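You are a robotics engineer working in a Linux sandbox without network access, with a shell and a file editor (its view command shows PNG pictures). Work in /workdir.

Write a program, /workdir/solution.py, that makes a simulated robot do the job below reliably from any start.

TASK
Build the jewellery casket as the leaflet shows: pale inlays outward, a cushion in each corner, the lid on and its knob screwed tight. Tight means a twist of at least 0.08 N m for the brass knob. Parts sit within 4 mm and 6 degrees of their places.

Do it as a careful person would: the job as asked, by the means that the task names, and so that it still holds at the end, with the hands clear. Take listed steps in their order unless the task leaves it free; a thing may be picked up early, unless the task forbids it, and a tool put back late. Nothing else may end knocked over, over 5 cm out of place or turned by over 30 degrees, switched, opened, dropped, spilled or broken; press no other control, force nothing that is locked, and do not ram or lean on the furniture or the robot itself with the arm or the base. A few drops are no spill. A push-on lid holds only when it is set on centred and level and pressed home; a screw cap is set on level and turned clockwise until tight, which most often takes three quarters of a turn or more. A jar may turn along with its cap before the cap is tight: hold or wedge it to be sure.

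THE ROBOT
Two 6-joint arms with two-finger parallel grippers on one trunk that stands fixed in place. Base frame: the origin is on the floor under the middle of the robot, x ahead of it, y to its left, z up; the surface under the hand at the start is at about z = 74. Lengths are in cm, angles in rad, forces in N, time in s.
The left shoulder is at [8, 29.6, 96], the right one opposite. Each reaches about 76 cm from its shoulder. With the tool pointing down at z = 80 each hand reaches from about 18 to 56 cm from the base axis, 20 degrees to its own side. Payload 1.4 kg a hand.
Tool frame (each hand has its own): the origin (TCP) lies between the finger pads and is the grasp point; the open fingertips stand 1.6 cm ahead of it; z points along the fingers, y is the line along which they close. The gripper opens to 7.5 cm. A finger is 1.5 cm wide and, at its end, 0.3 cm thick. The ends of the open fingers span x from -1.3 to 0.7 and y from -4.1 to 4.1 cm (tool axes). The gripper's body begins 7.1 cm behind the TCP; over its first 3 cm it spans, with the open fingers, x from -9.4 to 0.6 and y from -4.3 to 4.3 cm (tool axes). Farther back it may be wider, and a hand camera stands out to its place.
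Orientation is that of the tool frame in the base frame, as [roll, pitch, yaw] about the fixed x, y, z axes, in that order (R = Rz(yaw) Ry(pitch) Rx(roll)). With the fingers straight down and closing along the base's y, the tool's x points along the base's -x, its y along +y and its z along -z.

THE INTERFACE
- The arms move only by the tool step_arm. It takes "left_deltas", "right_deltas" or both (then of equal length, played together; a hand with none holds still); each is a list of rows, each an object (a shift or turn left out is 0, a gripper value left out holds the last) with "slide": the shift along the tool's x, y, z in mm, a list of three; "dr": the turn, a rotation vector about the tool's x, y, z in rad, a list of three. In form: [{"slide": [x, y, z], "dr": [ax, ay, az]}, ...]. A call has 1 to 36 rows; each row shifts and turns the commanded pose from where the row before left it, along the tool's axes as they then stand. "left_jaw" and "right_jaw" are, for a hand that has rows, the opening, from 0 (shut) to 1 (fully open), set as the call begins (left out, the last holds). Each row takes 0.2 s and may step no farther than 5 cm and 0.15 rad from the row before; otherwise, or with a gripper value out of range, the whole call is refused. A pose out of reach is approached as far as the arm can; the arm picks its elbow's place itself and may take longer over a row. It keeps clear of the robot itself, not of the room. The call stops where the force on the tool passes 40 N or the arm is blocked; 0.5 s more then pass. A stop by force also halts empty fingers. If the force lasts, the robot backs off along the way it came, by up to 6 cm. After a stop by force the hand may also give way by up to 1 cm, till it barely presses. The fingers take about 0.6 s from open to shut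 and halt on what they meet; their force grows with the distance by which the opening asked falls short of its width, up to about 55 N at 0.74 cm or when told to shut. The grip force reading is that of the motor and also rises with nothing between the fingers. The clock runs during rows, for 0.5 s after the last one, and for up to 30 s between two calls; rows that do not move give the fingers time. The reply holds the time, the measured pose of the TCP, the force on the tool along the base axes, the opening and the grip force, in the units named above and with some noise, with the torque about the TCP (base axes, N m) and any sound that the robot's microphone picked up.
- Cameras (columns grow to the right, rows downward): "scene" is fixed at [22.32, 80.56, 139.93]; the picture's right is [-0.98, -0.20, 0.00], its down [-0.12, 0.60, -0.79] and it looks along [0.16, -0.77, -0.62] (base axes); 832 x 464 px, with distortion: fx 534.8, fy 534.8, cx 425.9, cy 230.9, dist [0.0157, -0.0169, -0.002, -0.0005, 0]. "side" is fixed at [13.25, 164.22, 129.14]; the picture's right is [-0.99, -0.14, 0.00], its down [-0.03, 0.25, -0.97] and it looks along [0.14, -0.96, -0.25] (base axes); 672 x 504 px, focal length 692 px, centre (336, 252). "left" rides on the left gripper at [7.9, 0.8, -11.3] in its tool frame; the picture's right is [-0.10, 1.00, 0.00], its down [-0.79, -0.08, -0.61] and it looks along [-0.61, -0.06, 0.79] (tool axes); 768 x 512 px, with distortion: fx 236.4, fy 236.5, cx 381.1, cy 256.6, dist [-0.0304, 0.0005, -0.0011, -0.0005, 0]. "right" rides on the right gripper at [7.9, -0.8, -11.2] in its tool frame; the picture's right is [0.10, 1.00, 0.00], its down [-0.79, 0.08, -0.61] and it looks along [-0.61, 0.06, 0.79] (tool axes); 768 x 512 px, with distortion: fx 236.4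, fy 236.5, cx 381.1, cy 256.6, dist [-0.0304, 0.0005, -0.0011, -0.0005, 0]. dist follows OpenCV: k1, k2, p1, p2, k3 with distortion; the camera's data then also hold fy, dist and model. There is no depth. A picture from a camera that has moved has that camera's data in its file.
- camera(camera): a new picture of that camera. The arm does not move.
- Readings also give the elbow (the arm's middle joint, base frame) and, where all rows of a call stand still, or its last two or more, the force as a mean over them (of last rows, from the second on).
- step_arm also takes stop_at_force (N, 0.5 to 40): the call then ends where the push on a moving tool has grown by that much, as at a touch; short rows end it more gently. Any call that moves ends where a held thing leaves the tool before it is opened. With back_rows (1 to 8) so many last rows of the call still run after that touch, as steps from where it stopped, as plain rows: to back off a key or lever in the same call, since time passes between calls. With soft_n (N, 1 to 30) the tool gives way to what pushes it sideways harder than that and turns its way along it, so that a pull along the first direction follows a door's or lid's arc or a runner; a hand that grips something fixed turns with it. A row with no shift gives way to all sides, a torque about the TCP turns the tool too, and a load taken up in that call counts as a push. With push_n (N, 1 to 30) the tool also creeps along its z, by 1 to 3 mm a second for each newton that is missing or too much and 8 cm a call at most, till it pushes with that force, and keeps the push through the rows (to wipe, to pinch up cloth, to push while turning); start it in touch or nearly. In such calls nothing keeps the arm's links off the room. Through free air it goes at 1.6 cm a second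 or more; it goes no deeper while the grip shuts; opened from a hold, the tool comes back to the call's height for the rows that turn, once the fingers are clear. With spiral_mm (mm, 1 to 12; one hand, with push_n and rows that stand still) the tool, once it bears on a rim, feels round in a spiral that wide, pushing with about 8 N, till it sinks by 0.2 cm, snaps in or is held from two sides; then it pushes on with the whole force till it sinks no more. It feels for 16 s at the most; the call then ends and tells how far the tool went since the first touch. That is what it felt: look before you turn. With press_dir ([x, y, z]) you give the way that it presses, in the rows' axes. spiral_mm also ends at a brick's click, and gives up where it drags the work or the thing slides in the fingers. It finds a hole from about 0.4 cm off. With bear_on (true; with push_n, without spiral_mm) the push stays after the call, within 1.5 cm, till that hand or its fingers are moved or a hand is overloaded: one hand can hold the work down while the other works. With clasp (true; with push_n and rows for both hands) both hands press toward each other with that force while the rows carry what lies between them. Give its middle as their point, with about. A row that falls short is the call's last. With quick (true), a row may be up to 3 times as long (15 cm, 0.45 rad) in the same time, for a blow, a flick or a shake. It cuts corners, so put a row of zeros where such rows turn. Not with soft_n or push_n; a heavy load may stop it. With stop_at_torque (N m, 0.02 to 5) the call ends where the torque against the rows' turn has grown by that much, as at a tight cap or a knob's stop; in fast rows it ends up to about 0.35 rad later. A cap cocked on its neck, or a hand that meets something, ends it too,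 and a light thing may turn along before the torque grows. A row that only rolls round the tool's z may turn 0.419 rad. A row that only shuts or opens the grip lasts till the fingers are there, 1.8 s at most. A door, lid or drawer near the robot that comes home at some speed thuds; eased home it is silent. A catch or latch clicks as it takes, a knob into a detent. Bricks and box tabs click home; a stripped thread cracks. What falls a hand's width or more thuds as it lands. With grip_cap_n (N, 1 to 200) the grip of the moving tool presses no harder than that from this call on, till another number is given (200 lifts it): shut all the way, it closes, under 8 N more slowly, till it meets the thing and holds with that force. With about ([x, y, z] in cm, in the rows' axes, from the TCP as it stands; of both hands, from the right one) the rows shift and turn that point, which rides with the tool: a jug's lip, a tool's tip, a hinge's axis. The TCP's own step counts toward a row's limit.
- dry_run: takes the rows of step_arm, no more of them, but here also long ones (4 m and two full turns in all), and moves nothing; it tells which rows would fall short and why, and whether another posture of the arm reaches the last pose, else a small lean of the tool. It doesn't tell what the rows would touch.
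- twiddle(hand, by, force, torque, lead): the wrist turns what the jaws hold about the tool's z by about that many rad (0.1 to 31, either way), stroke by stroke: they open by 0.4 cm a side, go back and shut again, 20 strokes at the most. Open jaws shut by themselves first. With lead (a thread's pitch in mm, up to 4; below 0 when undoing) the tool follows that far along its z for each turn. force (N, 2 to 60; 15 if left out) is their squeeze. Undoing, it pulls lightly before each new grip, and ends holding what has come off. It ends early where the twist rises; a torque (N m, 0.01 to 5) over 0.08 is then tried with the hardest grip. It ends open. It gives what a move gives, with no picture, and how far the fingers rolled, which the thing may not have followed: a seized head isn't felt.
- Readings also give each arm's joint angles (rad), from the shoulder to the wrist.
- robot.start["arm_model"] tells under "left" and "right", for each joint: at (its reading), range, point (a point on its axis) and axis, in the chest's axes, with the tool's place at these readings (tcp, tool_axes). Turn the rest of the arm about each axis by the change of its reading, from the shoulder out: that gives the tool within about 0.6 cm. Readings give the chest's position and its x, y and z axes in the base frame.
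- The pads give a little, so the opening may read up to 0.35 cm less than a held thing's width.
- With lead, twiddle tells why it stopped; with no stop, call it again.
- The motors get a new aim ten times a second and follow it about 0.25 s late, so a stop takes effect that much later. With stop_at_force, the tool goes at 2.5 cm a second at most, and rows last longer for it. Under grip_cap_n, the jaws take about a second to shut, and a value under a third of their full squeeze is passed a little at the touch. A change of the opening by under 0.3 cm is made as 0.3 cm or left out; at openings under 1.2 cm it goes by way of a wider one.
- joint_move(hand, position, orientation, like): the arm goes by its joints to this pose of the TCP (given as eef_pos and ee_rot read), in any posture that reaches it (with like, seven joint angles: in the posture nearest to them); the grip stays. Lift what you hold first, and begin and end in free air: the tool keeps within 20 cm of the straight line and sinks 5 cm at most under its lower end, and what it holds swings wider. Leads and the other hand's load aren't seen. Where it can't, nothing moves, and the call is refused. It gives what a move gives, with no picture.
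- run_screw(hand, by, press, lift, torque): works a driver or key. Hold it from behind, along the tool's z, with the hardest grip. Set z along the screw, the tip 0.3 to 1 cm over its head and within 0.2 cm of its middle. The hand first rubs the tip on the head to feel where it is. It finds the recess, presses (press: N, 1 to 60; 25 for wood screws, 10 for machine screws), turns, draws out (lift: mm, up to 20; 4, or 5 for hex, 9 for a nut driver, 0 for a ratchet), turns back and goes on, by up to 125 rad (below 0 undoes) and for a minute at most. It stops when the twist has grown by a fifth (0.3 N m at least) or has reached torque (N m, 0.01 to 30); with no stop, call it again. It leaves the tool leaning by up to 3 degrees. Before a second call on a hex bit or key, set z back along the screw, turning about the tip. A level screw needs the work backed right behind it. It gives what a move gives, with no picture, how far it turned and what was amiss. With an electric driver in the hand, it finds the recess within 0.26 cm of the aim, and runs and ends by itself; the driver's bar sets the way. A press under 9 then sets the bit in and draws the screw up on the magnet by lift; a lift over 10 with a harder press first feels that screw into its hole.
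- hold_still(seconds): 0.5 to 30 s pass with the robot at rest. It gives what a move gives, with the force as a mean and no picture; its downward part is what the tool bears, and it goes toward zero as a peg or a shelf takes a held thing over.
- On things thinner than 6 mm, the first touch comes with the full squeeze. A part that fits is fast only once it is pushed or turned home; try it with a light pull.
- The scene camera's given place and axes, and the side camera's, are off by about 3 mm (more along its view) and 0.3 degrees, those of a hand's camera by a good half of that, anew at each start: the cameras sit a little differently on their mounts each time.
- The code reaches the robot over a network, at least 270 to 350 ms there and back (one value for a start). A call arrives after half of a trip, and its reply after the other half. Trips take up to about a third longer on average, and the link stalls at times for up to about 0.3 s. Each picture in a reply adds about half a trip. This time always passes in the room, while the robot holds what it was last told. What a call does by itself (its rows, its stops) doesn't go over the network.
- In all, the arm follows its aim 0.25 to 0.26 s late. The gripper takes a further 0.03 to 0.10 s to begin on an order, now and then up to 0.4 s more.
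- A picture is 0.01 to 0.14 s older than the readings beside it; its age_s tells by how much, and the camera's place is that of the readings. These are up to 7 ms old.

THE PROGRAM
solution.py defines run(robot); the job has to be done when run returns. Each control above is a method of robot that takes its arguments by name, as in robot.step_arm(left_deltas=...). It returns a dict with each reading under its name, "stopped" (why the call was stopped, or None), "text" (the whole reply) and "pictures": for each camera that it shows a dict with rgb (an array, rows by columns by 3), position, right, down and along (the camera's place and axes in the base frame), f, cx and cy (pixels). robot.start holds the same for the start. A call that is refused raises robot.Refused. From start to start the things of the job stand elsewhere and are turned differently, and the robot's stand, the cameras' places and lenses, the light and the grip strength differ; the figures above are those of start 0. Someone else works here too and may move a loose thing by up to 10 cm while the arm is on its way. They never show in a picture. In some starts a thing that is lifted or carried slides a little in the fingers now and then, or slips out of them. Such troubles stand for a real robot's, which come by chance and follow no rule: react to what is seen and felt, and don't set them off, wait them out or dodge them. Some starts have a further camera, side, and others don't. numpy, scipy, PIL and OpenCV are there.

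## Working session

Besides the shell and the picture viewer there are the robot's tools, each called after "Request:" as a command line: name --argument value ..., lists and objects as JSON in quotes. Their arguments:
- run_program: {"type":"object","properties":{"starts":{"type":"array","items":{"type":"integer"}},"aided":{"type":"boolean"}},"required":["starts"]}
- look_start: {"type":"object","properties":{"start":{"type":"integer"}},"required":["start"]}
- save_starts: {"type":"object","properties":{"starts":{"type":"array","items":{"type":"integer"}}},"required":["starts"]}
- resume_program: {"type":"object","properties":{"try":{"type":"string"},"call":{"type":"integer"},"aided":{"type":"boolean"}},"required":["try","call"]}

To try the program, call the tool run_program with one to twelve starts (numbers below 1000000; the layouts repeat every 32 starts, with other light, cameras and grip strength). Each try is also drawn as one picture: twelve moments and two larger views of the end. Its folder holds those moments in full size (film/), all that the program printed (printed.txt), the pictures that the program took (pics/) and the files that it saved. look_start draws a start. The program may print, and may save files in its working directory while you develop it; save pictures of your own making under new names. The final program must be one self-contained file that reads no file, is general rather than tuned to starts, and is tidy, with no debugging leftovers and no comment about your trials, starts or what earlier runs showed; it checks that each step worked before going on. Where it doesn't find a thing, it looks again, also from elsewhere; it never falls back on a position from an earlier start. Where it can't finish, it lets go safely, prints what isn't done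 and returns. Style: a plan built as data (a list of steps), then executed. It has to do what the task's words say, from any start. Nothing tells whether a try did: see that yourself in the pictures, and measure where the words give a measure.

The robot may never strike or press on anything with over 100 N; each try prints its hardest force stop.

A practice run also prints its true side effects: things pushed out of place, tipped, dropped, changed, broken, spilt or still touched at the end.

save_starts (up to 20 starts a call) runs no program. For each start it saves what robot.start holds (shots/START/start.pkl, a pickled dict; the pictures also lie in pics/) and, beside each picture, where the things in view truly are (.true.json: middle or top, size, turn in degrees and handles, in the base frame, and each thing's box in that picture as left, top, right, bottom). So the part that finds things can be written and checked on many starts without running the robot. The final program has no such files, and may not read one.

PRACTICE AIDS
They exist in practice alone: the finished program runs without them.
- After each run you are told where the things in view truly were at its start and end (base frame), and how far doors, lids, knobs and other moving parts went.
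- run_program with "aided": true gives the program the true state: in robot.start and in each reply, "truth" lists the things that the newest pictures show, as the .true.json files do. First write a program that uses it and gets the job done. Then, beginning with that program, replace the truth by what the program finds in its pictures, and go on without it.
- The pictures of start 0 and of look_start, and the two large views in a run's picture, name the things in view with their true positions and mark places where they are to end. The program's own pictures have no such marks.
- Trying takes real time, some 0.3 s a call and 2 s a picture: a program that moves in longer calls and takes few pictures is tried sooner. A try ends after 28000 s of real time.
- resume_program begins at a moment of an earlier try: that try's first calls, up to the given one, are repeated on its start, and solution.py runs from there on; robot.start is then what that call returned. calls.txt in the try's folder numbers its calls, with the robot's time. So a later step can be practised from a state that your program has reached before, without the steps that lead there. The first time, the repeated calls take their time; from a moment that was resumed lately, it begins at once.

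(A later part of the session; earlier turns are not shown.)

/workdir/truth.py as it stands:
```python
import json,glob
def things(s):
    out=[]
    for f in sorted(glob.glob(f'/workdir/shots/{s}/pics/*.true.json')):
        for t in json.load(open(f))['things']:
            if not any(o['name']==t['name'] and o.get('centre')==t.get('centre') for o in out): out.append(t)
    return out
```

```bash
cd /workdir; cat src/hand.py src/geom.py
```

```text
from room import *

# ---------------------------------------------------------------- a hand that sees where it is

CAMERA_PLACE = np.array([7.9, 0.78, -11.22])


class Trouble(Exception):
    """A step went wrong in a way that calls for a new look and another attempt."""
    weight = 1


class Missing(Trouble):
    """A part is not found, or not where a hand can take it."""
    weight = 2


class Replan(Trouble):
    """Nothing went wrong, but the step has to be planned anew."""
    weight = 0.25


class Unreachable(Replan):
    """A move was not begun, since the arm could not make it."""


class Hand(Arm):
    """An arm with its camera and what it holds (held, at grip in the tool frame)."""

    def __init__(self, robot, side, world):
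        super().__init__(robot, side)
        self.world, self.held, self.grip, self.taken_from = world, None, None, None
        self.sense, picture = 1 if side == 'left' else -1, robot.start['pictures'][side]
        told = View(picture).told
        self.told_mount = frame(CAMERA_PLACE * (1, self.sense, 1), self.chain.forward(self.q)[:3, :3].T @ told[:3, :3])
        self.mount, self.open_pictures = self.told_mount, []
        self.misreadings, self.bite, self.stickiness = [], BITE.copy(), 0.004
        world.hands.append(self)
        self.catch_up(told)
        self.fit_mount(picture)

    def fit_mount(self, picture):
        """Finds how the camera truly sits from the open fingers, which stay sharp in the mean of the first pictures."""
        if self.gap > 7.4 and len(self.open_pictures) < 5:
            self.open_pictures.append(picture['rgb'])
            view = View({**picture, 'rgb': np.mean(self.open_pictures, 0)})
            view.T, root = self.told_mount, np.diag(np.repeat([1 / 0.15, 1 / 0.003], 3))
            share, _ = align_edges(view, [view], finger_edges, root, (7, 5, 3, 2), self.told_mount)
            if share > 0.5:
                self.mount = view.T
            note('mount', self.side, share, twist(self.told_mount, view.T) * MM)  # dev

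    def reaches(self, q, margin=0.04):
        limits = self.chain.limits
        return q[2] > 0.2 + 2 * margin and (q > limits[:, 0] + margin).all() and (q < limits[:, 1] - margin).all()

    def lowest(self, T):
        """Height of the lowest point of the hand and what it holds."""
        P = hand_corners(self.gap)
        if self.held:
            P = np.vstack([P, apply(self.grip, grid(*self.held.shape.bounds.T))])
        return apply(T, P)[:, 2].min()

    def raised(self, T, height=None):
        """T lifted till all is above that height or the ceiling, and leant as far as it takes to stay within reach."""
        height = self.world.ceiling() if height is None else height
        for _ in range(40):
            T = shifted(T, max(0, height - self.lowest(T)) * Z)
            q = self.joints_for(T)
            if q[2] > 0.33 and q[3] < self.chain.limits[3, 1] - 0.06:
                break
            T = twisted(T, np.r_[0, 0, 0, -0.02 * rz(q[0])[:, 1]])
        return T

    def commands(self, poses):
        """Joint commands that take the tool through true poses, leading every joint by its friction.

        Also gives the joints at the end, and the way that each turned last.
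        """
        q, slack, way, commands = self.q, self.slack, np.zeros(6), []
        last = ([self.tool] + poses)[-2]
        if (np.array(apart(last, poses[-1])) > (0.5, 0.03)).any():
            poses = poses[:-1] + [twisted(last, twist(last, poses[-1]) * f) for f in (0.7, 0.92, 1)]
        for T in poses:
            new = self.joints_for(T, np.clip(slack + (self.joints_for(T, slack) - q) / BACKLASH, -1, 1))
            if not self.reaches(new, 0.01):
                raise Unreachable(f'the {self.side} arm cannot reach that far')
            slack, way = np.clip(slack + (new - q) / BACKLASH, -1, 1), np.clip(way + (new - q) / 0.002, -1, 1)
            q = new
            commands.append(q + self.lead(q, way))
        slight = len(poses) < 12 and apart(self.tool, poses[-1])[0] < 3 and body_distance(poses[-1]) > 5
        if not slight and not self.permits(commands):
            raise Unreachable(f'the {self.side} arm would not be let there')
        return commands, q, way

    def follow(self, poses, free=True, **options):
        """Takes the tool through true poses; where it is free it must arrive, and is left at ease."""
        commands, q, way = self.commands(poses)
        self.play(commands + free * [commands[-1], q + self.lead(q, 0.5 * way)], **options)
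        note('follow', self.side, len(poses), 'q err', ((self.q - q) * 1e3).round(), q=q, got=self.q, way=way, F=self.force)  # dev
        if free and self.short_of(q, 0.8, 0.035):
            way = np.clip((q - self.q) / 0.005, -1, 1)
            self.play([q + self.lead(q, share * way) for share in (1, 1, 1, 0.5)])
            note('made up', ((self.q - q) * 1e3).round())  # dev
        if free and self.short_of(q, 1.8, 0.06):
            self.astray = True
            raise Trouble(f'the {self.side} arm did not arrive')

    def short_of(self, q, distance, angle):
        return (np.array(apart(self.chain.forward(self.q), self.chain.forward(q))) > (distance, angle)).any()

    def play(self, commands, **options):
        stopped = self.send(commands, **options)
        if stopped:
            raise Trouble(f'the {self.side} arm was stopped: {stopped}')

    def go(self, goal, step=1.5, **options):
        """Moves the tool along a straight line."""
        self.follow(between(self.tool, goal, step), **options)

    def route(self, goal, height=None):
        """Poses up, across above everything on the table, and down to the goal."""
        here = self.tool
        A, B = self.raised(here, height), self.raised(goal, height)
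        a, b = self.joints_for(A), self.joints_for(B)
        n = int(max(apart(A, B)[0] / 3, np.abs(b - a).max() / 0.11)) + 2
        across = [self.raised(self.calibration.tool(a + (b - a) * f, self.slack), height)
                  for f in np.interp(np.arange(1, n), (0, 1, n - 1, n), (0, 0.4 / n, 1 - 0.4 / n, 1))]
        for k, T in enumerate(across):
            while body_distance(across[k]) < min(2.5, max(body_distance(A), body_distance(B))):
                across[k] = self.raised(shifted(across[k], 0.3 * X), height)
        up = between(here, A, 1.2) if A[2, 3] > here[2, 3] else []
        down = between(B, goal, 1.2) if B[2, 3] > goal[2, 3] + 0.1 else []
        return [self.raised(T, 0) for T in up + across + [B] + down]

    def travel(self, goal, height=None, **options):
        self.follow(self.route(goal, height), **options)

    def rise(self, height=None):
        """Lifts the hand straight up, clear of everything."""
        poses = [self.raised(T, 0) for T in between(self.tool, self.raised(self.tool, height), 0.8)]
        self.follow(poses, free=False)
        if self.astray:
            self.rebase()

    def catch_up(self, told):
        """Takes in a slip of the joints since the last reading, which the camera's told place shows."""
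        T = told @ inv(self.told_mount)
        self.misreadings.append(T[:3, 3] - self.chain.forward(self.q)[:3, 3])
        usual = np.median(self.misreadings, 0)
        if len(self.misreadings) > 3 and np.linalg.norm(self.misreadings[-1] - usual) > 0.09:
            note('slipped', self.side, 10 * (self.misreadings[-1] - usual))  # dev
            self.turn_to(self.chain.inverse(shifted(T, -usual)))

    def look(self, learn=True):
        """Takes a picture and finds from the bench in it where the tool truly is."""
        world, picture = self.world, self.robot.camera(camera=self.side)['pictures'][self.side]
        view = View(picture)
        self.catch_up(view.told)
        self.fit_mount(picture)
        guess = self.tool
        view.T = guess @ self.mount
        view.mask_out([apply(guess, P) for P in gripper_solids(self.gap)], 9)
        if self.held:
            self.held.T = guess @ self.grip
        firm = [b for b in world.bodies if b.firm]
        sights = len(self.calibration.sights)
        for rough in (False, True) if sights > 1 else (True,):
            view.T = guess @ self.mount
            if rough:
                aim_roughly(view, world.bodies)
            sigma = [1, 1, 1, 0.1, 0.1, 0.1] if rough or sights < 4 else [0.4, 0.4, 0.4, 0.02, 0.02, 0.02]
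            share, count = align(view, [view], world.bodies, firm, sigma, (24, 12, 6, 3, 2) if rough else (10, 5, 3, 2))
            view.sure = share > 0.5 and count > 60
            if view.sure:
                break
        if not view.sure:
            view.T = guess @ self.mount
        view.tool = view.T @ inv(self.mount)
        if self.held:
            self.held.T = view.tool @ self.grip
        if view.sure and learn:
            self.calibration.learn(self.q, self.slack, view.tool)
        note('look', self.side, round(share, 2), count, twist(guess, view.tool) * MM, view=view)  # dev
        return view

    def solids(self):
        """The corners of the convex pieces of the whole arm."""
        points, ball = self.chain.joints(self.q)[0], 4.2 * unit(grid(*[(-1, 0, 1)] * 3))
        links = [np.vstack([a + ball, b + ball]) for a, b in zip(points[1:4], points[2:5])]
        return links + [apply(self.tool, P) for P in gripper_solids(self.gap) + [grid(*bounds.T) for bounds in HOUSING[1:]]]

    def overview(self, aligned=True):
        """A picture from the fixed camera, with both arms masked."""
        world = self.world
        view = View(self.robot.camera(camera='scene')['pictures']['scene'])
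        view.T = view.told if world.scene is None else world.scene
        view.mask_out([P for hand in world.hands for P in hand.solids()], 3)
        if not aligned:
            note('scene', view=view)  # dev
            return view
        firm = [b for b in world.bodies if b.firm]
        for reaches in ((4, 2), (10, 6, 3, 2))[world.scene is None:]:
            share, _ = align(view, [view], world.bodies, firm, [1, 1, 1, 0.01, 0.01, 0.01], reaches)
            if share > 0.6:
                break
        world.scene = view.T
        note('scene', round(share, 2), view=view)  # dev
        return view

    def nudge(self, goal, rider=np.eye(4), within=0.03, length=0., landing=True):
        """Brings a frame that rides with the tool over the goal, by jolts of the joints that rub least.

        For a landing it aims so that the shoulder's swing will set the frame down on the goal.
        """
        weight = np.array([100, 100, 0, 10, 10, max(40, 100 * length)])
        log = []  # dev
        for k in range(16):
            J, miss = self.chain.jacobian(self.q, rider[:3, 3]), twist(self.tool @ rider, goal)
            if landing and miss[2] > -0.25:
                self.swing(0.65 + miss[2], rider)
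                log.append('^')  # dev
                continue
            slope = landing * J[:2, 1] / J[2, 1]
            miss[:2], J[:2] = miss[:2] - slope * miss[2], J[:2] - slope[:, None] * J[2]
            off = np.hypot(*miss[:2]) + 0.7 * max(length, 0.4) * abs(miss[5])
            log.append(round(off * 10, 1))  # dev
            if off < within * (1 + k / 12):
                break
            if off > 2.5:
                raise Trouble(f'the {self.side} hand does not come where it is sent')
            A = np.vstack([J[:, LIGHT] * weight[:, None], np.diag([1500, 100, 100, 100])])
            turn = np.linalg.lstsq(A, np.r_[miss * weight, np.zeros(4)], rcond=None)[0]
            way = np.sign(turn) * (np.abs(turn) * np.linalg.norm(A[:6], axis=0) > 40 * within)
            turn = np.abs(turn) + (1 - way * self.slack[LIGHT]) * PLAY[LIGHT]
            before, ease, jolt = self.q, self.command.copy(), np.zeros(6)
            ease[LIGHT] = (self.q + self.lead(self.q, 0))[LIGHT]
            jolt[LIGHT] = way * (self.bite + np.minimum(turn / JOLT_SHARE, turn + 0.016))
            self.play([ease + jolt, ease + jolt * np.minimum(1, np.bincount(LIGHT, 0.7 * turn) / (np.abs(jolt) + 1e-9))])
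            short = (turn - way * (self.q - before)[LIGHT]) * np.abs(way) * (turn < 0.012)
            self.bite = (self.bite + np.clip(0.5 * short, -0.002, 0.002)).clip(BITE - 0.008, BITE + 0.012)
            NOTES.append((STATE['calls'], ('jolt',), dict(side=self.side, q=before, way=way, turn=turn, jolt=jolt, got=self.q - before)))  # dev
        note('nudged', *log, 'hover', -10 * miss[2])  # dev

    def swing(self, rise, rider):
        """Swings the shoulder alone, so far as takes the rider up by that much; after a rise it is left at ease."""
        turn, before = rise / self.chain.jacobian(self.q, rider[:3, 3])[2, 1], self.q[1]
        commands = np.tile(self.command, (8, 1))
        commands[:, 1] = before + self.lead(self.q, np.sign(turn))[1] + np.minimum(np.arange(8) / 4, 1) * turn
        commands[:, 1] -= self.stickiness * (rise > 0)
        commands[-1, 1] = before + turn + self.lead(self.q, 0)[1]
        self.play(commands[:8 if rise > 0 else 6])
        if rise > 0:
            self.stickiness = np.clip(self.stickiness + 0.4 * (self.q[1] - before - turn), -0.004, 0.02)

    def relax(self):
        """Takes all push off the joints."""
        self.play([self.q + self.lead(self.q, 0)])

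    def set_jaw(self, opening, force=200):
        """Opens or shuts the fingers and waits till they are there."""
        stopped = self.send([self.command] * (7 if force < 200 else 4), jaw=opening, grip_cap_n=force)
        if stopped or self.gap > opening + 0.15 and self.squeeze < 0.6 * min(force, 40) or self.gap < opening - 0.3:
            self.play([self.command] * 6, jaw=opening)
        note('jaw', opening, force, '->', self.gap, self.squeeze)  # dev

    def hold(self, body, grip):
        self.held, self.grip, self.load = body, grip, 0.006 * body.shape.volume * Z
        body.firm, self.taken_from = False, body.T

    def let_go(self, opening):
        """Opens the fingers, with the arm at ease."""
        self.held.T = self.tool @ self.grip
        self.held, self.load = None, np.zeros(3)
        self.relax()
        self.set_jaw(opening)
import numpy as np
from scipy.spatial.transform import Rotation
from devtools import *  # dev

# ---------------------------------------------------------------- geometry

X, Y, Z = np.eye(3)
DOWN = np.diag([-1., 1., -1.])
DEG = np.pi / 180


def expm(v):
    return Rotation.from_rotvec(v).as_matrix()


def logm(R):
    return Rotation.from_matrix(R).as_rotvec()


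def rx(a):
    c, s = np.cos(a), np.sin(a)
    return np.array([[1, 0, 0], [0, c, -s], [0, s, c]])


def ry(a):
    c, s = np.cos(a), np.sin(a)
    return np.array([[c, 0, s], [0, 1, 0], [-s, 0, c]])


def rz(a):
    c, s = np.cos(a), np.sin(a)
    return np.array([[c, -s, 0], [s, c, 0], [0, 0, 1]])


def frame(p=(0, 0, 0), R=None):
    T = np.eye(4)
    T[:3, 3] = p
    if R is not None:
        T[:3, :3] = R
    return T


def inv(T):
    return frame(-T[:3, :3].T @ T[:3, 3], T[:3, :3].T)


def apply(T, P):
    return np.asarray(P, float) @ T[:3, :3].T + T[:3, 3]


def moved(T, x):
    """T shifted by x[:3] and turned by x[3:] along its own axes."""
    return T @ frame(x[:3], expm(x[3:]))


def shifted(T, d):
    """T shifted along the base axes."""
    return frame(T[:3, 3] + d, T[:3, :3])


def twisted(T, x):
    """T shifted by x[:3] and turned by x[3:] along the base axes."""
    return frame(T[:3, 3] + x[:3], expm(x[3:]) @ T[:3, :3])


def twist(A, B):
    """Shift and turn, along the base axes, that take A to B."""
    return np.r_[B[:3, 3] - A[:3, 3], logm(B[:3, :3] @ A[:3, :3].T)]


def apart(A, B):
    """Distance and angle between two frames."""
    x = twist(A, B)
    return np.linalg.norm(x[:3]), np.linalg.norm(x[3:])


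def between(A, B, step=1.5, turn=0.1):
    """Frames along the straight way from A (left out) to B."""
    x = twist(A, B)
    n = int(max(1, np.ceil(np.linalg.norm(x[:3]) / step), np.ceil(np.linalg.norm(x[3:]) / turn)))
    return [twisted(A, x * i / n) for i in range(1, n + 1)]


def downward(yaw=0., pitch=0., roll=0.):
    """Tool axes with the fingers down, then leant ahead (pitch), to the left (roll) and yawed."""
    return rz(yaw) @ ry(-pitch) @ rx(roll) @ DOWN


def heading(T):
    return np.arctan2(T[1, 0], T[0, 0])


def unit(v):
    return v / (np.linalg.norm(v, axis=-1, keepdims=True) + 1e-12)


def grid(*axes):
    return np.stack(np.meshgrid(*axes, indexing='ij'), -1).reshape(-1, len(axes))
```

```bash
cd /workdir; cat src/see.py
```

```text
from functools import cached_property
import cv2
from kit import *

# ---------------------------------------------------------------- fitting the model to pictures

# Slices through a finger in the tool frame: z, least x, greatest x, inner y, outer y.
FINGER = np.array([(1.6, -0.5, 0.7, 0.0, 0.3), (0.0, -2.0, 0.8, 0.07, 0.87), (-2.0, -4.0, 0.85, 0.16, 1.66),
                   (-4.3, -8.5, 1.0, 0.26, 2.76), (-6.9, -9.2, 0.7, 0.3, 2.8)])
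# The outline that a hand's camera sees of a wide open finger: up the pad's far edge, round the tip and down its back.
FINGER_OUTLINE = np.array([(-4, 3.95, -2), (-0.5, 3.73, 1.56), (0.6, 3.8, 1.56), (0.6, 4.06, 1.56), (0.6, 4.33, -0.15),
                           (0.6, 4.68, -1.6)])


class View:
    """A picture, with the camera's pose as told and as fitted (T)."""

    def __init__(self, picture):
        self.rgb = np.asarray(picture['rgb'], np.uint8)
        self.h, self.w = self.rgb.shape[:2]
        self.f = np.array([picture['f'], picture.get('fy', picture['f'])])
        self.c = np.array([picture['cx'], picture['cy']])
        self.dist = np.array(picture.get('dist', np.zeros(5)), float)
        U, _, V = np.linalg.svd(np.stack([picture['right'], picture['down'], picture['along']], 1))
        self.told = self.T = frame(picture['position'], U @ V)
        self.mask, self.sure = np.zeros((self.h, self.w), bool), True

    def pixels(self, C):
        """Pixels of points given in the camera's frame."""
        xy = np.clip(C[..., :2] / np.maximum(C[..., 2:], 1e-3), -2.6, 2.6)
        x, y = xy[..., 0], xy[..., 1]
        k1, k2, p1, p2, k3 = self.dist
        r = x * x + y * y
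        g = 1 + r * (k1 + r * (k2 + r * k3))
        return np.stack([x * g + 2 * p1 * x * y + p2 * (r + 2 * x * x),
                         y * g + p1 * (r + 2 * y * y) + 2 * p2 * x * y], -1) * self.f + self.c

    def project(self, P):
        return self.pixels(apply(inv(self.T), P))

    def rays(self, uv):
        C = np.ones((len(uv), 3))
        C[:, :2] = (uv - self.c) / self.f
        for _ in range(4):
            C[:, :2] += (uv - self.pixels(C)) / self.f
        return C @ self.T[:3, :3].T

    def shows(self, P, margin=3):
        """Which points lie inside the picture and off the masked part."""
        C = apply(inv(self.T), P)
        uv = self.pixels(C)
        spread = np.linalg.norm(C[:, :2] / np.maximum(C[:, 2:], 1e-3) * self.f / (self.w, self.h), axis=1)
        ok = ((C[:, 2] > 2) & (spread < 0.9) & (uv > margin).all(1)
              & (uv < (self.w - 1 - margin, self.h - 1 - margin)).all(1))
        u, v = np.round(uv[ok]).astype(int).T
        ok[ok] = ~self.mask[v, u]
        return ok

    @cached_property
    def colours(self):
        return self.rgb.astype(np.float32)

    @cached_property
    def yellowness(self):
        """A grey picture in which brass is light, whatever it mirrors."""
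        ratio = cv2.medianBlur((self.colours[..., 1] + 10) / (self.colours[..., 2] + 10), 3)
        return np.dstack([50 * ratio.clip(0.5, 2.2) - 12] * 3)

    def sample(self, uv, image=None):
        uv, image = uv.astype(np.float32), self.colours if image is None else image
        return cv2.remap(image, uv[..., 0], uv[..., 1], cv2.INTER_LINEAR, borderMode=cv2.BORDER_REPLICATE)

    def mask_out(self, solids, margin):
        """Masks convex solids, each given by its corners."""
        mask = self.mask.astype(np.uint8)
        for P in solids:
            cv2.fillConvexPoly(mask, cv2.convexHull(np.round(self.project(P)).astype(np.int32)), 1)
        self.mask = cv2.dilate(mask, np.ones((margin, margin))) > 0


def gripper_solids(gap):
    """The corners of the convex pieces of the fingers and the gripper's body, in the tool frame."""
    solids = [grid((-9, 1.0), (-5, 5), (-7.5, -5.7)), grid((-8, 0.8), (-3.6, 3.6), (-13, -7))]
    for side in (-1, 1):
        rings = [grid(s[1:3], side * (gap / 2 + s[3:]), s[:1]) for s in FINGER]
        solids += [np.vstack(pair) for pair in zip(rings, rings[1:])]
    return solids


def tone(colour):
    """Log brightness and red-green balance: what edges are told by."""
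    level = np.log(colour + 12)
    return np.stack([level.mean(-1), 2.5 * (level[..., 1] - level[..., 0])], -1)


def outline(view, skins):
    """Evenly spread points and directions along the outline that convex skins have in a view."""
    points, directions = [], []
    hulls = [P[cv2.convexHull(view.project(P).astype(np.float32), returnPoints=False)[:, 0]] for P in skins]
    for P in hulls:
        D = np.roll(P, -1, 0) - P
        ends = np.r_[0, np.cumsum(np.linalg.norm(D, axis=1))]
        at = np.interp(np.arange(0.1, ends[-1], 0.3 / len(skins)), ends, np.arange(len(ends)))
        i = at.astype(int)
        rim = P[i] + (at - i)[:, None] * D[i]
        others = [view.project(other).astype(np.float32) for other in hulls if other is not P]
        free = [all(cv2.pointPolygonTest(other, uv, False) < 0 for other in others) for uv in view.project(rim).tolist()]
        points.append(rim[free])
        directions.append(unit(D[i])[free])
    return np.vstack(points), np.vstack(directions)


def visible_edges(view, bodies, wanted, room=2.0):
    """Edge points of the wanted bodies that show a clean step, with their normals and that step."""
    rounded = bool(wanted[0].shape.skins)
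    if rounded:
        P, D = outline(view, [apply(wanted[0].T, skin) for skin in wanted[0].shape.skins])
        bodies = [b for b in bodies if b is not wanted[0]]
    else:
        P = np.vstack([apply(b.T, b.shape.P) for b in wanted])
        D = np.vstack([b.shape.D @ b.T[:3, :3].T for b in wanted])
    eye = view.T[:3, 3]
    i = np.flatnonzero(view.shows(P))
    rays = P[i] - eye
    i = i[cast(bodies, eye, rays)[0] > 1 - (0.3 if rounded else 0.03) / np.linalg.norm(rays, axis=1)]
    uv = view.project(P[i])
    normal = unit(view.project(P[i] + 0.01 * D[i]) - uv)[:, ::-1] * (1, -1)
    if wanted[0].shape is KNOB:
        return P[i], normal, np.tile((-0.4, 0.), (len(i), 1))
    probes = uv[:, None] + np.array([-room, -0.25, 0.25, room])[:, None] * normal[:, None]
    _, mat, _, N = cast(bodies, eye, view.rays(probes.reshape(-1, 2)))
    mat, N = mat.reshape(-1, 4), N.reshape(-1, 4, 3)
    if rounded:
        mat[:, :2], N[:, :2] = wanted[0].shape.mat[0], 0.5 * Z
    even = ((mat[:, ::2] == mat[:, 1::2]) & (np.abs(N[:, ::2] - N[:, 1::2]).sum(2) < 0.3)).all(1)
    shade = tone(COLOURS[mat[:, 1:3]] * (0.55 + 0.45 * N[:, 1:3, 2:].clip(-0.5, 1)))
    step = shade[:, 1] - shade[:, 0]
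    ok = even & (np.linalg.norm(step, axis=1) > 0.2) & ((mat != UNKNOWN).all(1) | (not wanted[0].firm))
    return P[i][ok], normal[ok], step[ok]


def finger_edges(view):
    """Edge points of both open fingers, with their normals and steps, for a view posed in the tool frame."""
    sides = list(zip(FINGER_OUTLINE, FINGER_OUTLINE[1:], (12, 4, 2, 8, 7)))
    P = np.vstack([np.linspace(a, b, n + 2)[1:-1] for a, b, n in sides])
    D = np.vstack([np.tile(unit(b - a), (n, 1)) for a, b, n in sides])
    P, D = np.vstack([P, P * (1, -1, 1)]), np.vstack([D, D * (-1, 1, -1)])
    return P, unit(view.project(P + 0.01 * D) - view.project(P))[:, ::-1] * (1, -1), np.tile((0.6, 0.), (len(P), 1))


def find_edges(view, P, normal, step, reach):
    """Searches along each normal for the expected step; gives its pixel and a weight."""
    def profile(at, offsets):
        line = at[:, None] + offsets[:, None] * normal[:, None]
        return sum(view.sample(line + a * normal[:, None, ::-1] * (-1, 1)) for a in (-1.2, 0, 1.2)) / 3

    if not len(P):
        return np.zeros((0, 2)), np.zeros(0)
    pitch, k = (0.5, 3) if reach < 9 else (1.0, 2)
    n = round(reach / pitch) + k + 1
    offsets, at = np.arange(-n, n + 1) * pitch, view.project(P)
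    tones = tone(profile(at, offsets))
    rise, e = tones[:, 2 * k:] - tones[:, :-2 * k], unit(step)[:, None]
    score = (rise * e).sum(2) - 0.4 * np.abs(rise[..., 0] * e[..., 1] - rise[..., 1] * e[..., 0])
    offsets, peak = offsets[k:-k], np.zeros(score.shape, bool)
    peak[:, 1:-1] = (score[:, 1:-1] >= score[:, :-2]) & (score[:, 1:-1] > score[:, 2:])
    worth = np.minimum(score / np.linalg.norm(step, axis=1)[:, None], 1) * np.exp(-0.5 * (offsets / reach) ** 2)
    worth = np.where(peak & (score > 0.12), worth, 0)
    at, worth = at + offsets[worth.argmax(1), None] * normal, worth.max(1)
    near = np.arange(-5, 6) * 0.5
    for _ in range(2 if reach < 9 else 0):
        c = profile(at, near)
        w = np.maximum((np.diff(c, axis=1) * (c[:, 8] - c[:, 2])[:, None]).sum(2), 0) ** 2 * np.hanning(12)[1:-1]
        at = at + ((w * (near[1:] - 0.25)).sum(1) / (w.sum(1) + 1e-9))[:, None] * normal
    return at, np.where(worth > 0.2, np.minimum(1.5 * worth, 1), 0)


def tones_across(view, body, P, normal, shifts):
    """For each shift of a body's edge points, the tones at two pixels on either side of each."""
    line = view.project(P + shifts[:, None])[:, :, None] + np.array([-2, -1, 1, 2])[:, None] * normal[:, None]
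    image = view.yellowness if body.shape is KNOB else view.colours
    return tone(view.sample(line.reshape(len(shifts), -1, 2), image)).reshape(len(shifts), -1, 4, 2)


def align_brass(knob, views, bodies, root, prior):
    """Shifts the knob till its outline best parts yellow from less yellow; root weighs its way from the prior."""
    for step in (0.1, 0.03):
        shifts = grid(*[np.arange(-4, 5) * step] * 3)
        total = -0.3 * ((apply(inv(prior), knob.T[:3, 3] + shifts) @ root[:, :3].T) ** 2).sum(1)
        for view in views:
            P, normal, _ = visible_edges(view, bodies, [knob])
            if len(P):
                level = tones_across(view, knob, P, normal, shifts)[..., 0]
                total += (level @ (0.5, 0.5, -0.5, -0.5)).clip(-0.3, 0.45).sum(1)
        knob.T = shifted(knob.T, shifts[total.argmax()])


def align(thing, views, bodies, wanted, sigma, reaches, prior=None):
    """Moves thing (a view, or the one wanted body) till the wanted edges lie on those in the views.

    sigma is how far it may be from the prior along and about its own axes, as six numbers or as a
    root of their covariance. Gives the share of edge points that match, and how many do.
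    """
    prior = thing.T if prior is None else prior
    root = np.linalg.inv(np.diag(sigma) if np.ndim(sigma) == 1 else sigma)
    if wanted[0].shape is KNOB:
        return align_brass(thing, views, bodies, root, prior)
    return align_edges(thing, views, lambda view: visible_edges(view, bodies, wanted), root, reaches, prior)


def align_edges(thing, views, edges, root, reaches, prior):
    """Does the work of align, given a function that tells the edges that a view should show."""
    def misses(T):
        out = []
        for view, (P, normal, at) in zip(views, found):
            to_camera = inv(T) if thing is view else inv(view.T) @ T @ inv(start)
            out.append(((view.pixels(apply(to_camera, P)) - at) * normal).sum(1))
        return np.concatenate(out)

    for reach in reaches:
        start, found, weight = thing.T, [], []
        for view in views:
            P, normal, step = edges(view)
            at, w = find_edges(view, P, normal, step, reach)
            found.append((P, normal, at))
            weight.append(w)
        weight = np.concatenate([[], *weight])
        if weight.sum() < 4:
            return 0., 0
        for scale in (reach / 2, reach / 3, reach / 5, max(reach / 8, 0.4)):
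            r = misses(thing.T)
            J = np.stack([(misses(moved(thing.T, 1e-4 * d)) - r) / 1e-4 for d in np.eye(6)], 1)
            w = weight / (1 + (r / scale) ** 2) ** 2 / max(scale, 0.7) ** 2
            off = twist(np.eye(4), inv(prior) @ thing.T)
            thing.T = moved(thing.T, -np.linalg.solve(J.T @ (J * w[:, None]) + root.T @ root,
                                                      J.T @ (w * r) + root.T @ root @ off))
    matched = (np.abs(misses(thing.T)) < 1) & (weight > 0)
    return matched.mean(), matched.sum()


def agreement(body, views, bodies, shifts=np.zeros((1, 3))):
    """For each shift, how many more of a body's edge points the views bear out than not; and how many they show."""
    total, count = np.zeros(len(shifts)), 0
    for view in views:
        P, normal, step = visible_edges(view, bodies, [body], 1.5)
        if len(P):
            tones = tones_across(view, body, P, normal, shifts)
            rise = ((tones[:, :, 2:] - tones[:, :, :2]) * unit(step)[:, None]).sum(3).max(2)
            total += (np.clip(rise / (0.6 * np.linalg.norm(step, axis=1).clip(0, 0.6)), -0.3, 1) - 0.45).sum(1)
            count += len(P)
    return total, count


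def merit(body, views, bodies):
    """About 0.3 for a body that is where the views show it, and below zero for one that is not."""
    score, count = agreement(body, views, bodies)
    return score[0] / (count + 20)


def best_fit(body, views, bodies, starts, shifts, sigma, tries=3):
    """Fits a body from the most promising of some poses, each tried with all the shifts; gives its merit."""
    tried, fits = [], []
    for body.T in starts:
        scores, _ = agreement(body, views, bodies, shifts)
        tried.append((scores.max(), shifted(body.T, shifts[scores.argmax()])))
    for _, body.T in sorted(tried, key=lambda fit: -fit[0])[:tries]:
        align(body, views, bodies, [body], sigma, (5, 3, 2))
        fits.append((agreement(body, views, bodies)[0], body.T))
    body.T = max(fits, key=lambda fit: fit[0])[1]
    return merit(body, views, bodies)


def felt_and_velvet(view):
    """How green and how red each pixel is, each from 0 to 1."""
    r, g, b = np.moveaxis(np.log(cv2.GaussianBlur(view.colours, (0, 0), 1.2) + 6), -1, 0)
    return np.dstack([np.minimum(g - r + 0.03, g - b - 0.05) / 0.08, (r - 2 * g + b - 0.5) / 0.2]).clip(0, 1)


def aim_roughly(view, bodies, span=0.14):
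    """Turns the camera till felt and velvet lie where the picture has them."""
    uv = grid(np.arange(4, view.w, 9), np.arange(4, view.h, 9))
    rays = view.rays(uv[~view.mask[uv[:, 1], uv[:, 0]]].astype(float))
    length, mat, _, _ = cast(bodies, view.T[:3, 3], rays)
    known = (mat != UNKNOWN) & (length < 90)
    if known.sum() < 50:
        return
    P = (view.T[:3, 3] + length[:, None] * rays)[known]
    want = np.stack([np.where(mat[known] == FELT, 1, -1), np.where(mat[known] == VELVET, 2, -1)], 1)
    maps = np.dstack([cv2.GaussianBlur(felt_and_velvet(view), (0, 0), 3), np.ones((view.h, view.w))])
    maps[view.mask] = 0
    maps = np.pad(maps[1:-1, 1:-1], ((1, 1), (1, 1), (0, 0))).astype(np.float32)

    def score(T):
        m = view.sample(view.pixels(apply(inv(T), P))[None], maps)[0]
        return ((2 * m[:, :2] - m[:, 2:]) * want).sum() / max(m[:, 2].sum(), 0.7 * len(P))

    for step, n in ((span / 3, 3), (span / 7, 1), (span / 14, 1)):
        turns = grid(*[np.arange(-n, n + 1) * step] * 3)
        view.T = max((moved(view.T, np.r_[0, 0, 0, turn]) for turn in turns), key=score)
```

```bash
cd /workdir; cat src/arm.py src/devtools.py; cat dev/near.py; cat dev/ed.py
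```

```text
from contextlib import suppress
from geom import *

# ---------------------------------------------------------------- the arms

# How far each joint's command leads its reading while it turns up, and while it turns down (rad).
LEAD_UP = np.array([0.008, 0.023, 0.0135, 0.0115, 0.0115, 0.014])
LEAD_DOWN = np.array([-0.008, -0.031, -0.018, -0.012, -0.011, -0.014])
STIFFNESS = np.array([8000, 8000, 8000, 1000, 1000, 1000])
BACKLASH = np.array([0.0033, 0.001, 0.001, 0.001, 0.003, 0.0015])
PLAY = BACKLASH * (1, 0, 0, 0, 1, 1)
# The joints that are nudged; a jolt of the command turns each by a share of what it has beyond its bite.
LIGHT = np.array([0, 3, 4, 5])
BITE, JOLT_SHARE = np.array([0.018, 0.018, 0.021, 0.015]), np.array([0.48, 0.42, 0.36, 0.42])


class Chain:
    """Closed-form kinematics of one arm: swing, shoulder, elbow, wrist pitch, wrist lean and roll."""

    def __init__(self, model, chest):
        points, axes = np.array(model['point']) + chest, np.array(model['axis'])
        tool = frame(np.array(model['tcp']) + chest, np.array(model['tool_axes']).T)
        wrist = points[5] + axes[5] * ((points[6] - points[5]) @ axes[5])
        self.base = np.r_[points[0, :2], points[1, 2]]
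        self.offset = np.linalg.norm((points[1] - points[0])[:2])
        self.links = np.linalg.norm(np.diff([points[1], points[3], points[4], wrist], axis=0), axis=1)
        self.wrist = apply(inv(tool), wrist)
        self.q0, self.at = self.inverse(tool), np.delete(model['at'], 2)
        self.sign = np.sign((self.joints(self.q0)[1] * np.delete(axes, 2, 0)).sum(1))
        span = np.delete(model['range'], 2, 0) - self.at[:, None]
        self.limits = np.sort(self.q0[:, None] + self.sign[:, None] * span, 1)

    def joints(self, q):
        """A point on each joint's axis, those axes, and the tool's pose."""
        swing, pitch = rz(q[0]), np.cumsum(q[1:4])
        steps = np.stack([self.links * np.sin(pitch), np.zeros(3), self.links * np.cos(pitch)], 1)
        points = self.base + np.cumsum(np.vstack([self.offset * X, steps]), 0) @ swing.T
        hand = swing @ ry(pitch[2] - np.pi)
        R = hand @ rx(q[4]) @ DOWN @ rz(q[5])
        return (np.vstack([self.base, points, points[3]]), np.array([Z, *[swing[:, 1]] * 3, hand[:, 0], R[:, 2]]),
                frame(points[3] - R @ self.wrist, R))

    def forward(self, q):
        return self.joints(q)[2]

    def jacobian(self, q, point=(0, 0, 0)):
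        points, axes, T = self.joints(q)
        return np.hstack([np.cross(axes, apply(T, point) - points), axes]).T

    def inverse(self, T):
        """Joints for a pose; beyond reach the elbow's angle comes out negative."""
        wrist = apply(T, self.wrist) - self.base
        swing = np.arctan2(wrist[1], wrist[0])
        M = rz(-swing) @ T[:3, :3]
        pitch, lean = np.arctan2(M[0, 2], M[2, 2]) % (2 * np.pi), np.arcsin(np.clip(M[1, 2], -1, 1))
        upper, fore, last = self.links
        out = np.hypot(*wrist[:2]) - self.offset - last * np.sin(pitch)
        up = wrist[2] - last * np.cos(pitch)
        bend = (out * out + up * up - upper ** 2 - fore ** 2) / (2 * upper * fore)
        elbow = np.arccos(max(bend, -1)) if bend <= 1 else -np.sqrt(2 * (bend - 1))
        shoulder = np.arctan2(out, up) - np.arctan2(fore * np.sin(elbow), upper + fore * np.cos(elbow))
        roll = heading((ry(pitch - np.pi) @ rx(lean) @ DOWN).T @ M)
        return np.array([swing, shoulder, elbow, pitch - shoulder - elbow, lean, roll])


class Calibration:
    """Learns from the hand's camera where the tool truly is for given joint readings."""

    # Joint offsets, tool shift, stand shift, backlash, sag, stand tilt, joint gains.
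    SIGMA = np.repeat([0.05, 1.0, 0.7, 0.001, 0.01, 0.005, 0.01], [6, 3, 3, 6, 5, 2, 6])
    WEIGHT = np.repeat([12., 250.], 3)
    TYPICAL = np.array([0, 0.8, 1.3, 1.0, 0, 0])

    def __init__(self, chain):
        self.chain, self.theta = chain, np.zeros(len(self.SIGMA))
        self.sights, self.latest = [], None

    def features(self, q, slack):
        J, T, pitch = self.chain.jacobian(q), self.chain.forward(q), np.sin(np.cumsum(q[1:4]))
        ahead, aside, _ = T[:3, 2] @ rz(q[0])
        sag = J[:, [1, 1, 2, 3, 4]] * (pitch[0], pitch[1], pitch[1], 0.3 * pitch[2] + 0.7 * ahead, aside)
        T = twisted(T, -J @ (slack * PLAY))
        return T, np.hstack([J, np.vstack([T[:3, :3], np.zeros((3, 3))]), np.eye(6)[:, :3], J * slack, sag,
                             np.eye(6)[:, 3:5], J * (q - self.TYPICAL)]) * self.SIGMA

    def tool(self, q, slack):
        T, F = self.features(q, slack)
        error = F @ self.theta
        if self.latest is not None:
            where, rest = self.latest
            distance, angle = apart(where, T)
            error = error + rest * np.exp(-(distance / 12) ** 2 - (angle / 0.5) ** 2)
        return twisted(T, error)

    def learn(self, q, slack, true):
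        T, F = self.features(q, slack)
        error = twist(T, true)
        self.sights = [s for s in self.sights if (np.array(apart(s[0], T)) > (1.0, 0.1)).any()]
        self.sights.append((T, F * self.WEIGHT[:, None], error * self.WEIGHT))
        A, y = np.vstack([s[1] for s in self.sights]), np.concatenate([s[2] for s in self.sights])
        self.theta = np.linalg.solve(A.T @ A + np.eye(A.shape[1]), A.T @ y)
        self.latest = T, error - F @ self.theta


class Arm:
    """One arm: keeps track of its command and moves the tool by its true pose."""

    def __init__(self, robot, side):
        self.robot, self.side = robot, side
        self.chain = Chain(robot.start['arm_model'][side], np.array(robot.start['chest position']))
        self.calibration = Calibration(self.chain)
        self.q, self.slack, self.load = self.chain.q0, np.zeros(6), np.zeros(3)
        self.take(robot.start)
        self.command, self.aim, self.astray = self.q, self.chain.forward(self.q), False

    def take(self, reply):
        """Reads a reply: the position is steady, the angles are not, so the two are blended."""
        side, self.reply = self.side, reply
        self.read = frame(reply[side + '_eef_pos'], Rotation.from_euler('xyz', reply[side + '_ee_rot']).as_matrix())
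        chain = self.chain
        q = chain.q0 + chain.sign * (np.delete(reply[side + '_joint angles'], 2) - chain.at)
        weight = np.repeat([1 / 0.006, 1 / 0.001], 3)
        A = np.vstack([chain.jacobian(q) * weight[:, None], np.eye(6) / 0.001])
        miss = np.r_[twist(chain.forward(q), self.read) * weight, np.zeros(6)]
        self.turn_to(q + np.linalg.lstsq(A, miss, rcond=None)[0])
        self.gap, self.squeeze = reply[side + '_finger_gap'], reply[side + '_finger_force']
        self.force = np.array(reply[side + '_contact_force'])

    def turn_to(self, q):
        self.q, self.slack = q, np.clip(self.slack + (q - self.q) / BACKLASH, -1, 1)

    @property
    def tool(self):
        return self.calibration.tool(self.q, self.slack)

    def joints_for(self, T, slack=None, rounds=4):
        """The joint readings at which the tool truly is at T."""
        slack, q = self.slack if slack is None else slack, self.chain.inverse(T)
        for _ in range(rounds):
            q = self.chain.inverse(self.chain.forward(q) @ inv(self.calibration.tool(q, slack)) @ T)
        return q

    def effort(self, q, point, force):
        """How far the command must be ahead for a point of the tool to push with that force."""
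        return force @ self.chain.jacobian(q, point)[:3] / STIFFNESS

    def lead(self, q, way):
        """How far the command must be ahead for each joint to turn that way; way 0 is at ease."""
        load = np.ones(6)
        load[1] = np.hypot(*(apply(self.chain.forward(q), self.chain.wrist) - self.chain.base)[:2]) / 45
        friction = load * ((LEAD_UP + LEAD_DOWN) + (LEAD_UP - LEAD_DOWN) * np.clip(way, -1, 1)) / 2
        return friction + self.effort(q, (0, 0, 1.2), self.load)

    def rows(self, commands, step=4.8, turn=0.145):
        """The rows that take the tool's command through joint commands, and the pose where they leave it.

        The controller rounds each row, so the next one makes up for that.
        """
        rows, last = [], self.aim
        for q in commands:
            for T in between(last, self.chain.forward(q), step, turn):
                x = twist(np.eye(4), inv(last) @ T)
                x = np.r_[x[:3].round(2), x[3:].round(3)] * (np.abs(x).max() > 0.006 or np.abs(x[3:]).max() > 0.0006)
                rows.append({'slide': (10 * x[:3]).tolist(), 'dr': x[3:].tolist()})
                last = moved(last, x)
        return rows, last

    def permits(self, commands):
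        """Whether the controller would play these commands in full."""
        rows, _ = self.rows(commands[::-1 - len(commands) // 36][::-1], 400, 7)
        return 'fall short' not in self.robot.dry_run(**{self.side + '_deltas': rows})['text']

    def send(self, commands, jaw=None, **options):
        """Plays joint commands; tells why they were cut short, if they were."""
        rows, aim = self.rows(commands)
        if jaw is not None:
            options[self.side + '_jaw'] = float(np.clip(jaw / 7.5, 0, 1))
        for i in range(0, len(rows), 36):
            self.take(self.robot.step_arm(**{self.side + '_deltas': rows[i:i + 36]}, **options))
            if self.reply['stopped'] or 'out of reach' in self.reply['text']:
                self.command, self.aim, self.astray = self.q, self.chain.forward(self.q), True
                return self.reply['stopped'] or 'out of reach'
        self.command, self.aim = commands[-1], aim
        return None

    def rebase(self):
        """Makes the command known again, which a stop or many rows leave in doubt; to be done in free air."""
        q = self.q + self.lead(self.q, 0)
        T = self.chain.forward(q)
        with suppress(self.robot.Refused):
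            self.take(self.robot.joint_move(hand=self.side, position=T[:3, 3].tolist(), like=self.reply[self.side + '_joint angles'],
                                            orientation=Rotation.from_matrix(T[:3, :3]).as_euler('xyz').tolist()))
            note('rebase', (self.q + self.lead(self.q, 0) - q) * 1e3)  # dev
            self.command, self.aim, self.astray = q, T, False
"""Development only: logging. Lines that end in '# dev' are stripped by build.py."""
import numpy as np, pickle, time, zlib
np.set_printoptions(precision=2,suppress=True,linewidth=200)
MM=np.array([10,10,10,57.3,57.3,57.3])
NOTES=[]; STATE=dict(calls=0,shots=0,quiet=False)
def note(*a,**k):
    if 'view' in k:
        v=k.pop('view'); k['T']=v.T.copy(); k['mask']=zlib.compress(np.packbits(v.mask).tobytes()); k['shot']=STATE['shots']; v.call=STATE['calls']
    if 'body' in k:
        b=k.pop('body'); k['name']=b.name; k['pose']=b.T.copy(); k['of_shot']=STATE['shots']
    NOTES.append((STATE['calls'],a,k))
    if not STATE['quiet']:
        with open('notes.txt','a') as f: print(f"[{STATE['calls']}]",*[round(float(x),3) if isinstance(x,(float,np.floating)) else x for x in a],file=f)
class Spy:
    def __init__(s,robot): s._r=robot; s.start=robot.start; s.Refused=robot.Refused; s.log=[]
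    def __getattr__(s,n):
        if n.startswith('__'): raise AttributeError(n)
        f=getattr(s._r,n)
        def g(**k):
            STATE['calls']+=1; STATE['shots']+=n=='camera'; r=f(**k); s.log.append((n,k,{a:b for a,b in r.items() if a!='pictures'}))
            t=[l for l in r['text'].split('\n') if not l.startswith(('stops so far','time_s','left_','right_','chest','left joints','right joints'))]
            if n not in('camera','dry_run') and t or 'short' in r['text']: note('TEXT',t)
            return r
        return g
    def save(s): pickle.dump(dict(log=s.log,start=s.start,notes=NOTES),open('log.pkl','wb'))
class _P(pickle.Pickler):
    def persistent_id(s,o):
        if isinstance(o,Spy): return 'robot'
        if type(o).__name__=='Shape':
            import kit; return [n for n,v in vars(kit).items() if v is o][0]
        if type(o).__name__=='View': return 'view'
def checkpoint(job,label=''):
    note('CHECKPOINT',label)
    with open(f"ck{STATE['calls']:04d}.pkl",'wb') as f: _P(f).dump(job.__dict__)
def restore(job,robot):
    import kit,json
    if robot.start['time_s']<1: return False
    path=json.load(open('/workdir/resume.json'))['file']
    class U(pickle.Unpickler):
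        def persistent_load(s,n): return robot if n=='robot' else None if n=='view' else getattr(kit,n)
    job.__dict__.update(U(open(path,'rb')).load()); STATE['calls']=int(path[-8:-4])
    return True
from data import *
from plan import *
J=load_ck(sys.argv[1]); W,H=J['world'],J['hands']
b=[b for b in W.loose(sys.argv[2]) if b.T[0,3]<20.5][int(sys.argv[3])]; print(b.middle(),heading(b.T)/DEG,b.barred); k=KINDS[b.name]
rows=[]
for skew in np.array((0,-12,12,-24,24,-36,36))*DEG:
  for j,p in enumerate(k.pinches):
    T=skewed(b.T,p,skew)@p
    if T[2,2]>-0.45: continue
    for h in H:
        out=[]
        for dz in (0,1.5):
            q=h.joints_for(shifted(T,dz*Z),np.zeros(6),2); sp=np.minimum(q-h.chain.limits[:,0],h.chain.limits[:,1]-q)
            out+=[sp.min(),sp.argmin(),body_distance(h.chain.forward(q))]
        if min(out[0],out[3])>-0.05 and min(out[2],out[5])>-0.2:
            wide=k.opening+2*abs(skew)
            r=W.room(T,k.width,wide,W.cloud(T[:3,3],[b])); own=W.room(T,wide,wide,apply(b.T,b.shape.P))[0]
            rows.append((min(out[2],out[5]),h.side,round(skew/DEG),j,'pitch',round(np.arccos(-T[2,2])/DEG),'z',T[:3,2].round(1),'x',T[:3,0].round(1),np.round(out,2),'room',np.round(r,2),round(own,2),'strain',round(strain(h,T),1),round(strain(h,shifted(T,1.5*Z)),1)))
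rows.sort(key=lambda r:-r[0])
for r in rows[:30]: print(*r[1:])
def sub(f,a,b,n=1):
    f='/workdir/src/'+f+'.py'; s=open(f).read(); assert s.count(a)>=1,(f,a); assert n==0 or s.count(a)==1,(f,a,'many'); open(f,'w').write(s.replace(a,b))
def span(f,a,b,new):
    f='/workdir/src/'+f+'.py'; s=open(f).read(); i=s.index(a); j=s.index(b,i) if b else len(s); open(f,'w').write(s[:i]+new+s[j:])
```

```bash
cd /workdir; grep -n "TROUBLE\|GIVEUP\|CRASH\|DONE\|CHECKPOINT\|move \|inspect" runs/034_start4024/notes.txt | cut -c1-220 | head -70; ls runs/034_start4024/*.pkl | head -30; cat dev/data.py | head -60
```

```text
51:[32] CHECKPOINT post
60:[32] move right [ 25.97 -12.61  78.2 ] [45.67  2.29 75.45] True 0.0 tool [  0.   -15.    89.96]
65:[39] inspect post True 0.38 [-1. -1.  0.] 64 [-0.29  0.02 -0.01 -0.03 -0.01  1.16]
68:[41] inspect post True 0.333 [-1. -1.  0.] 67 [ 0.21  0.25  0.01 -0.   -0.    1.72]
111:[86] CHECKPOINT post
118:[86] move left [24.77 -0.1  78.21] [34.48 18.29 75.45] True 0.0 tool [  0.     0.   -90.04]
123:[93] inspect post True 0.395 [-1. -1.  0.] 66 [-0.18  0.19  0.01 -0.02 -0.    1.61]
126:[95] inspect post True 0.39 [-1. -1.  0.] 66 [-0.12 -0.09  0.01 -0.01 -0.01 -0.99]
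165:[128] CHECKPOINT post
168:[128] move right [18.06  0.23 77.1 ] [24.57 -3.2  75.1 ] False -24.0 tool [  0.    30.   -45.04]
174:[135] inspect post True 0.056 [-1.   -0.07 -0.  ] 56 [15.65 -9.99  0.28  0.01 -0.01  9.8 ]
175:[135] TROUBLE the post lies otherwise than it seemed
177:[137] CHECKPOINT post
180:[137] move left [19.62 -0.77 77.12] [45.68 18.29 75.45] True -24.0 tool [ 0.   15.   89.96]
186:[144] inspect post True 0.2 [-1. -1.  0.] 60 [-15.01   9.69   0.    -0.06  -0.01  -9.95]
187:[144] TROUBLE the post lies otherwise than it seemed
189:[146] CHECKPOINT post
194:[146] move left [28.87 24.71 78.22] [34.47  2.29 75.45] True 0.0 tool [ 0.    0.   -0.04]
198:[151] inspect post True 0.408 [-1. -1. -0.] 69 [-0.17  0.1   0.01 -0.01 -0.01 -0.49]
201:[153] inspect post True 0.414 [-1. -1. -0.] 70 [-0.08  0.03  0.01  0.01 -0.02  0.57]
248:[206] CHECKPOINT post
250:[206] CHECKPOINT mat
311:[265] CHECKPOINT post
361:[323] TROUBLE no post is found that a hand can bring to its place
363:[324] CHECKPOINT post
392:[353] TROUBLE no post is found that a hand can bring to its place
394:[354] CHECKPOINT post
424:[383] TROUBLE no post is found that a hand can bring to its place
426:[384] CHECKPOINT post
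449:[413] TROUBLE no post is found that a hand can bring to its place
450:[413] GIVEUP no post is found that a hand can bring to its place
runs/034_start4024/ck0032.pkl
runs/034_start4024/ck0086.pkl
runs/034_start4024/ck0128.pkl
runs/034_start4024/ck0137.pkl
runs/034_start4024/ck0146.pkl
runs/034_start4024/ck0206.pkl
runs/034_start4024/ck0265.pkl
runs/034_start4024/ck0324.pkl
runs/034_start4024/ck0354.pkl
runs/034_start4024/ck0384.pkl
runs/034_start4024/log.pkl
from dbg import *
from hand import *
import glob,os,sys,json
sys.path.insert(0,'/workdir')
from truth import things
STATE['quiet']=True
def load_pic(f):
    c=json.load(open(f[:-4]+'.json')); c['rgb']=cv2.imread(f)[...,::-1].copy(); return c
def load_run(d,calls=None):
    L=pickle.load(open(f'/workdir/runs/{d}/log.pkl','rb')); views=[]
    files=[f for f in sorted(glob.glob(f'/workdir/runs/{d}/pics/*.png'),key=lambda f:int(os.path.basename(f).split('_')[0]))]
    first=os.path.basename(files[0]).split('_')[0]; files=[f for f in files if os.path.basename(f).split('_')[0]!=first]
    for c,a,k in L['notes']:
        if ('pic' in k or 'shot' in k) and (calls is None or calls(c)):
            v=View(k['pic'] if 'pic' in k else load_pic(files[k['shot']-1])); v.T=k['T']; m=k['mask'] if 'pic' in k else np.frombuffer(zlib.decompress(k['mask']),np.uint8)
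            v.mask=np.unpackbits(m)[:v.h*v.w].reshape(v.h,v.w)>0; v.call=c; v.what=a; v.k=k; views.append(v)
    L['views']=views; return L
def true_base(s):
    lid=[x for x in things(s%32) if x['name']=='casket lid'][0]['centre']; return np.array([lid[0]-3.7,lid[1]+25,0])
def bgr(v): return (255*(v.rgb/255)**.7).astype(np.uint8)[...,::-1].copy()
def bench_of(L): return find_bench(View(L['start']['pictures']['scene']))
def true_loose(s,S):
    """True things expressed in the frame in which the run saw the bench (upright ones only are exact)."""
    M=S@frame(-true_base(s)); out=[]
    for t in things(s%32):
        if t['name']=='corner post': out.append(('post',M@frame(t['centre'],rz(t['yaw']*DEG)),t))
        if 'cushion' in t['name']: out.append(('cushion',M@frame(t['centre'],rz(t['yaw']*DEG)),t))
    return out
RUNS=[d for d in sorted(os.listdir('/workdir/runs')) if d[:3] in('009','010')]
def crop(v,P,cm=9,W=220,gamma=.8):
    C=apply(inv(v.T),P); c=v.project(P); s=W/(cm*v.f[0]/max(C[2],1))
    im=cv2.warpAffine(v.rgb.astype(np.float32),np.array([[s,0,W/2-s*c[0]],[0,s,W/2-s*c[1]]]),(W,W),flags=cv2.INTER_CUBIC)
    return (255*(im.clip(0,255)/255)**gamma).astype(np.uint8)[...,::-1].copy()
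def load_ck(f):
    import kit, job
    class U(pickle.Unpickler):
        def persistent_load(s,n): return None if n in('robot','view') else getattr(kit,n)
    return U(open(f,'rb')).load()
```

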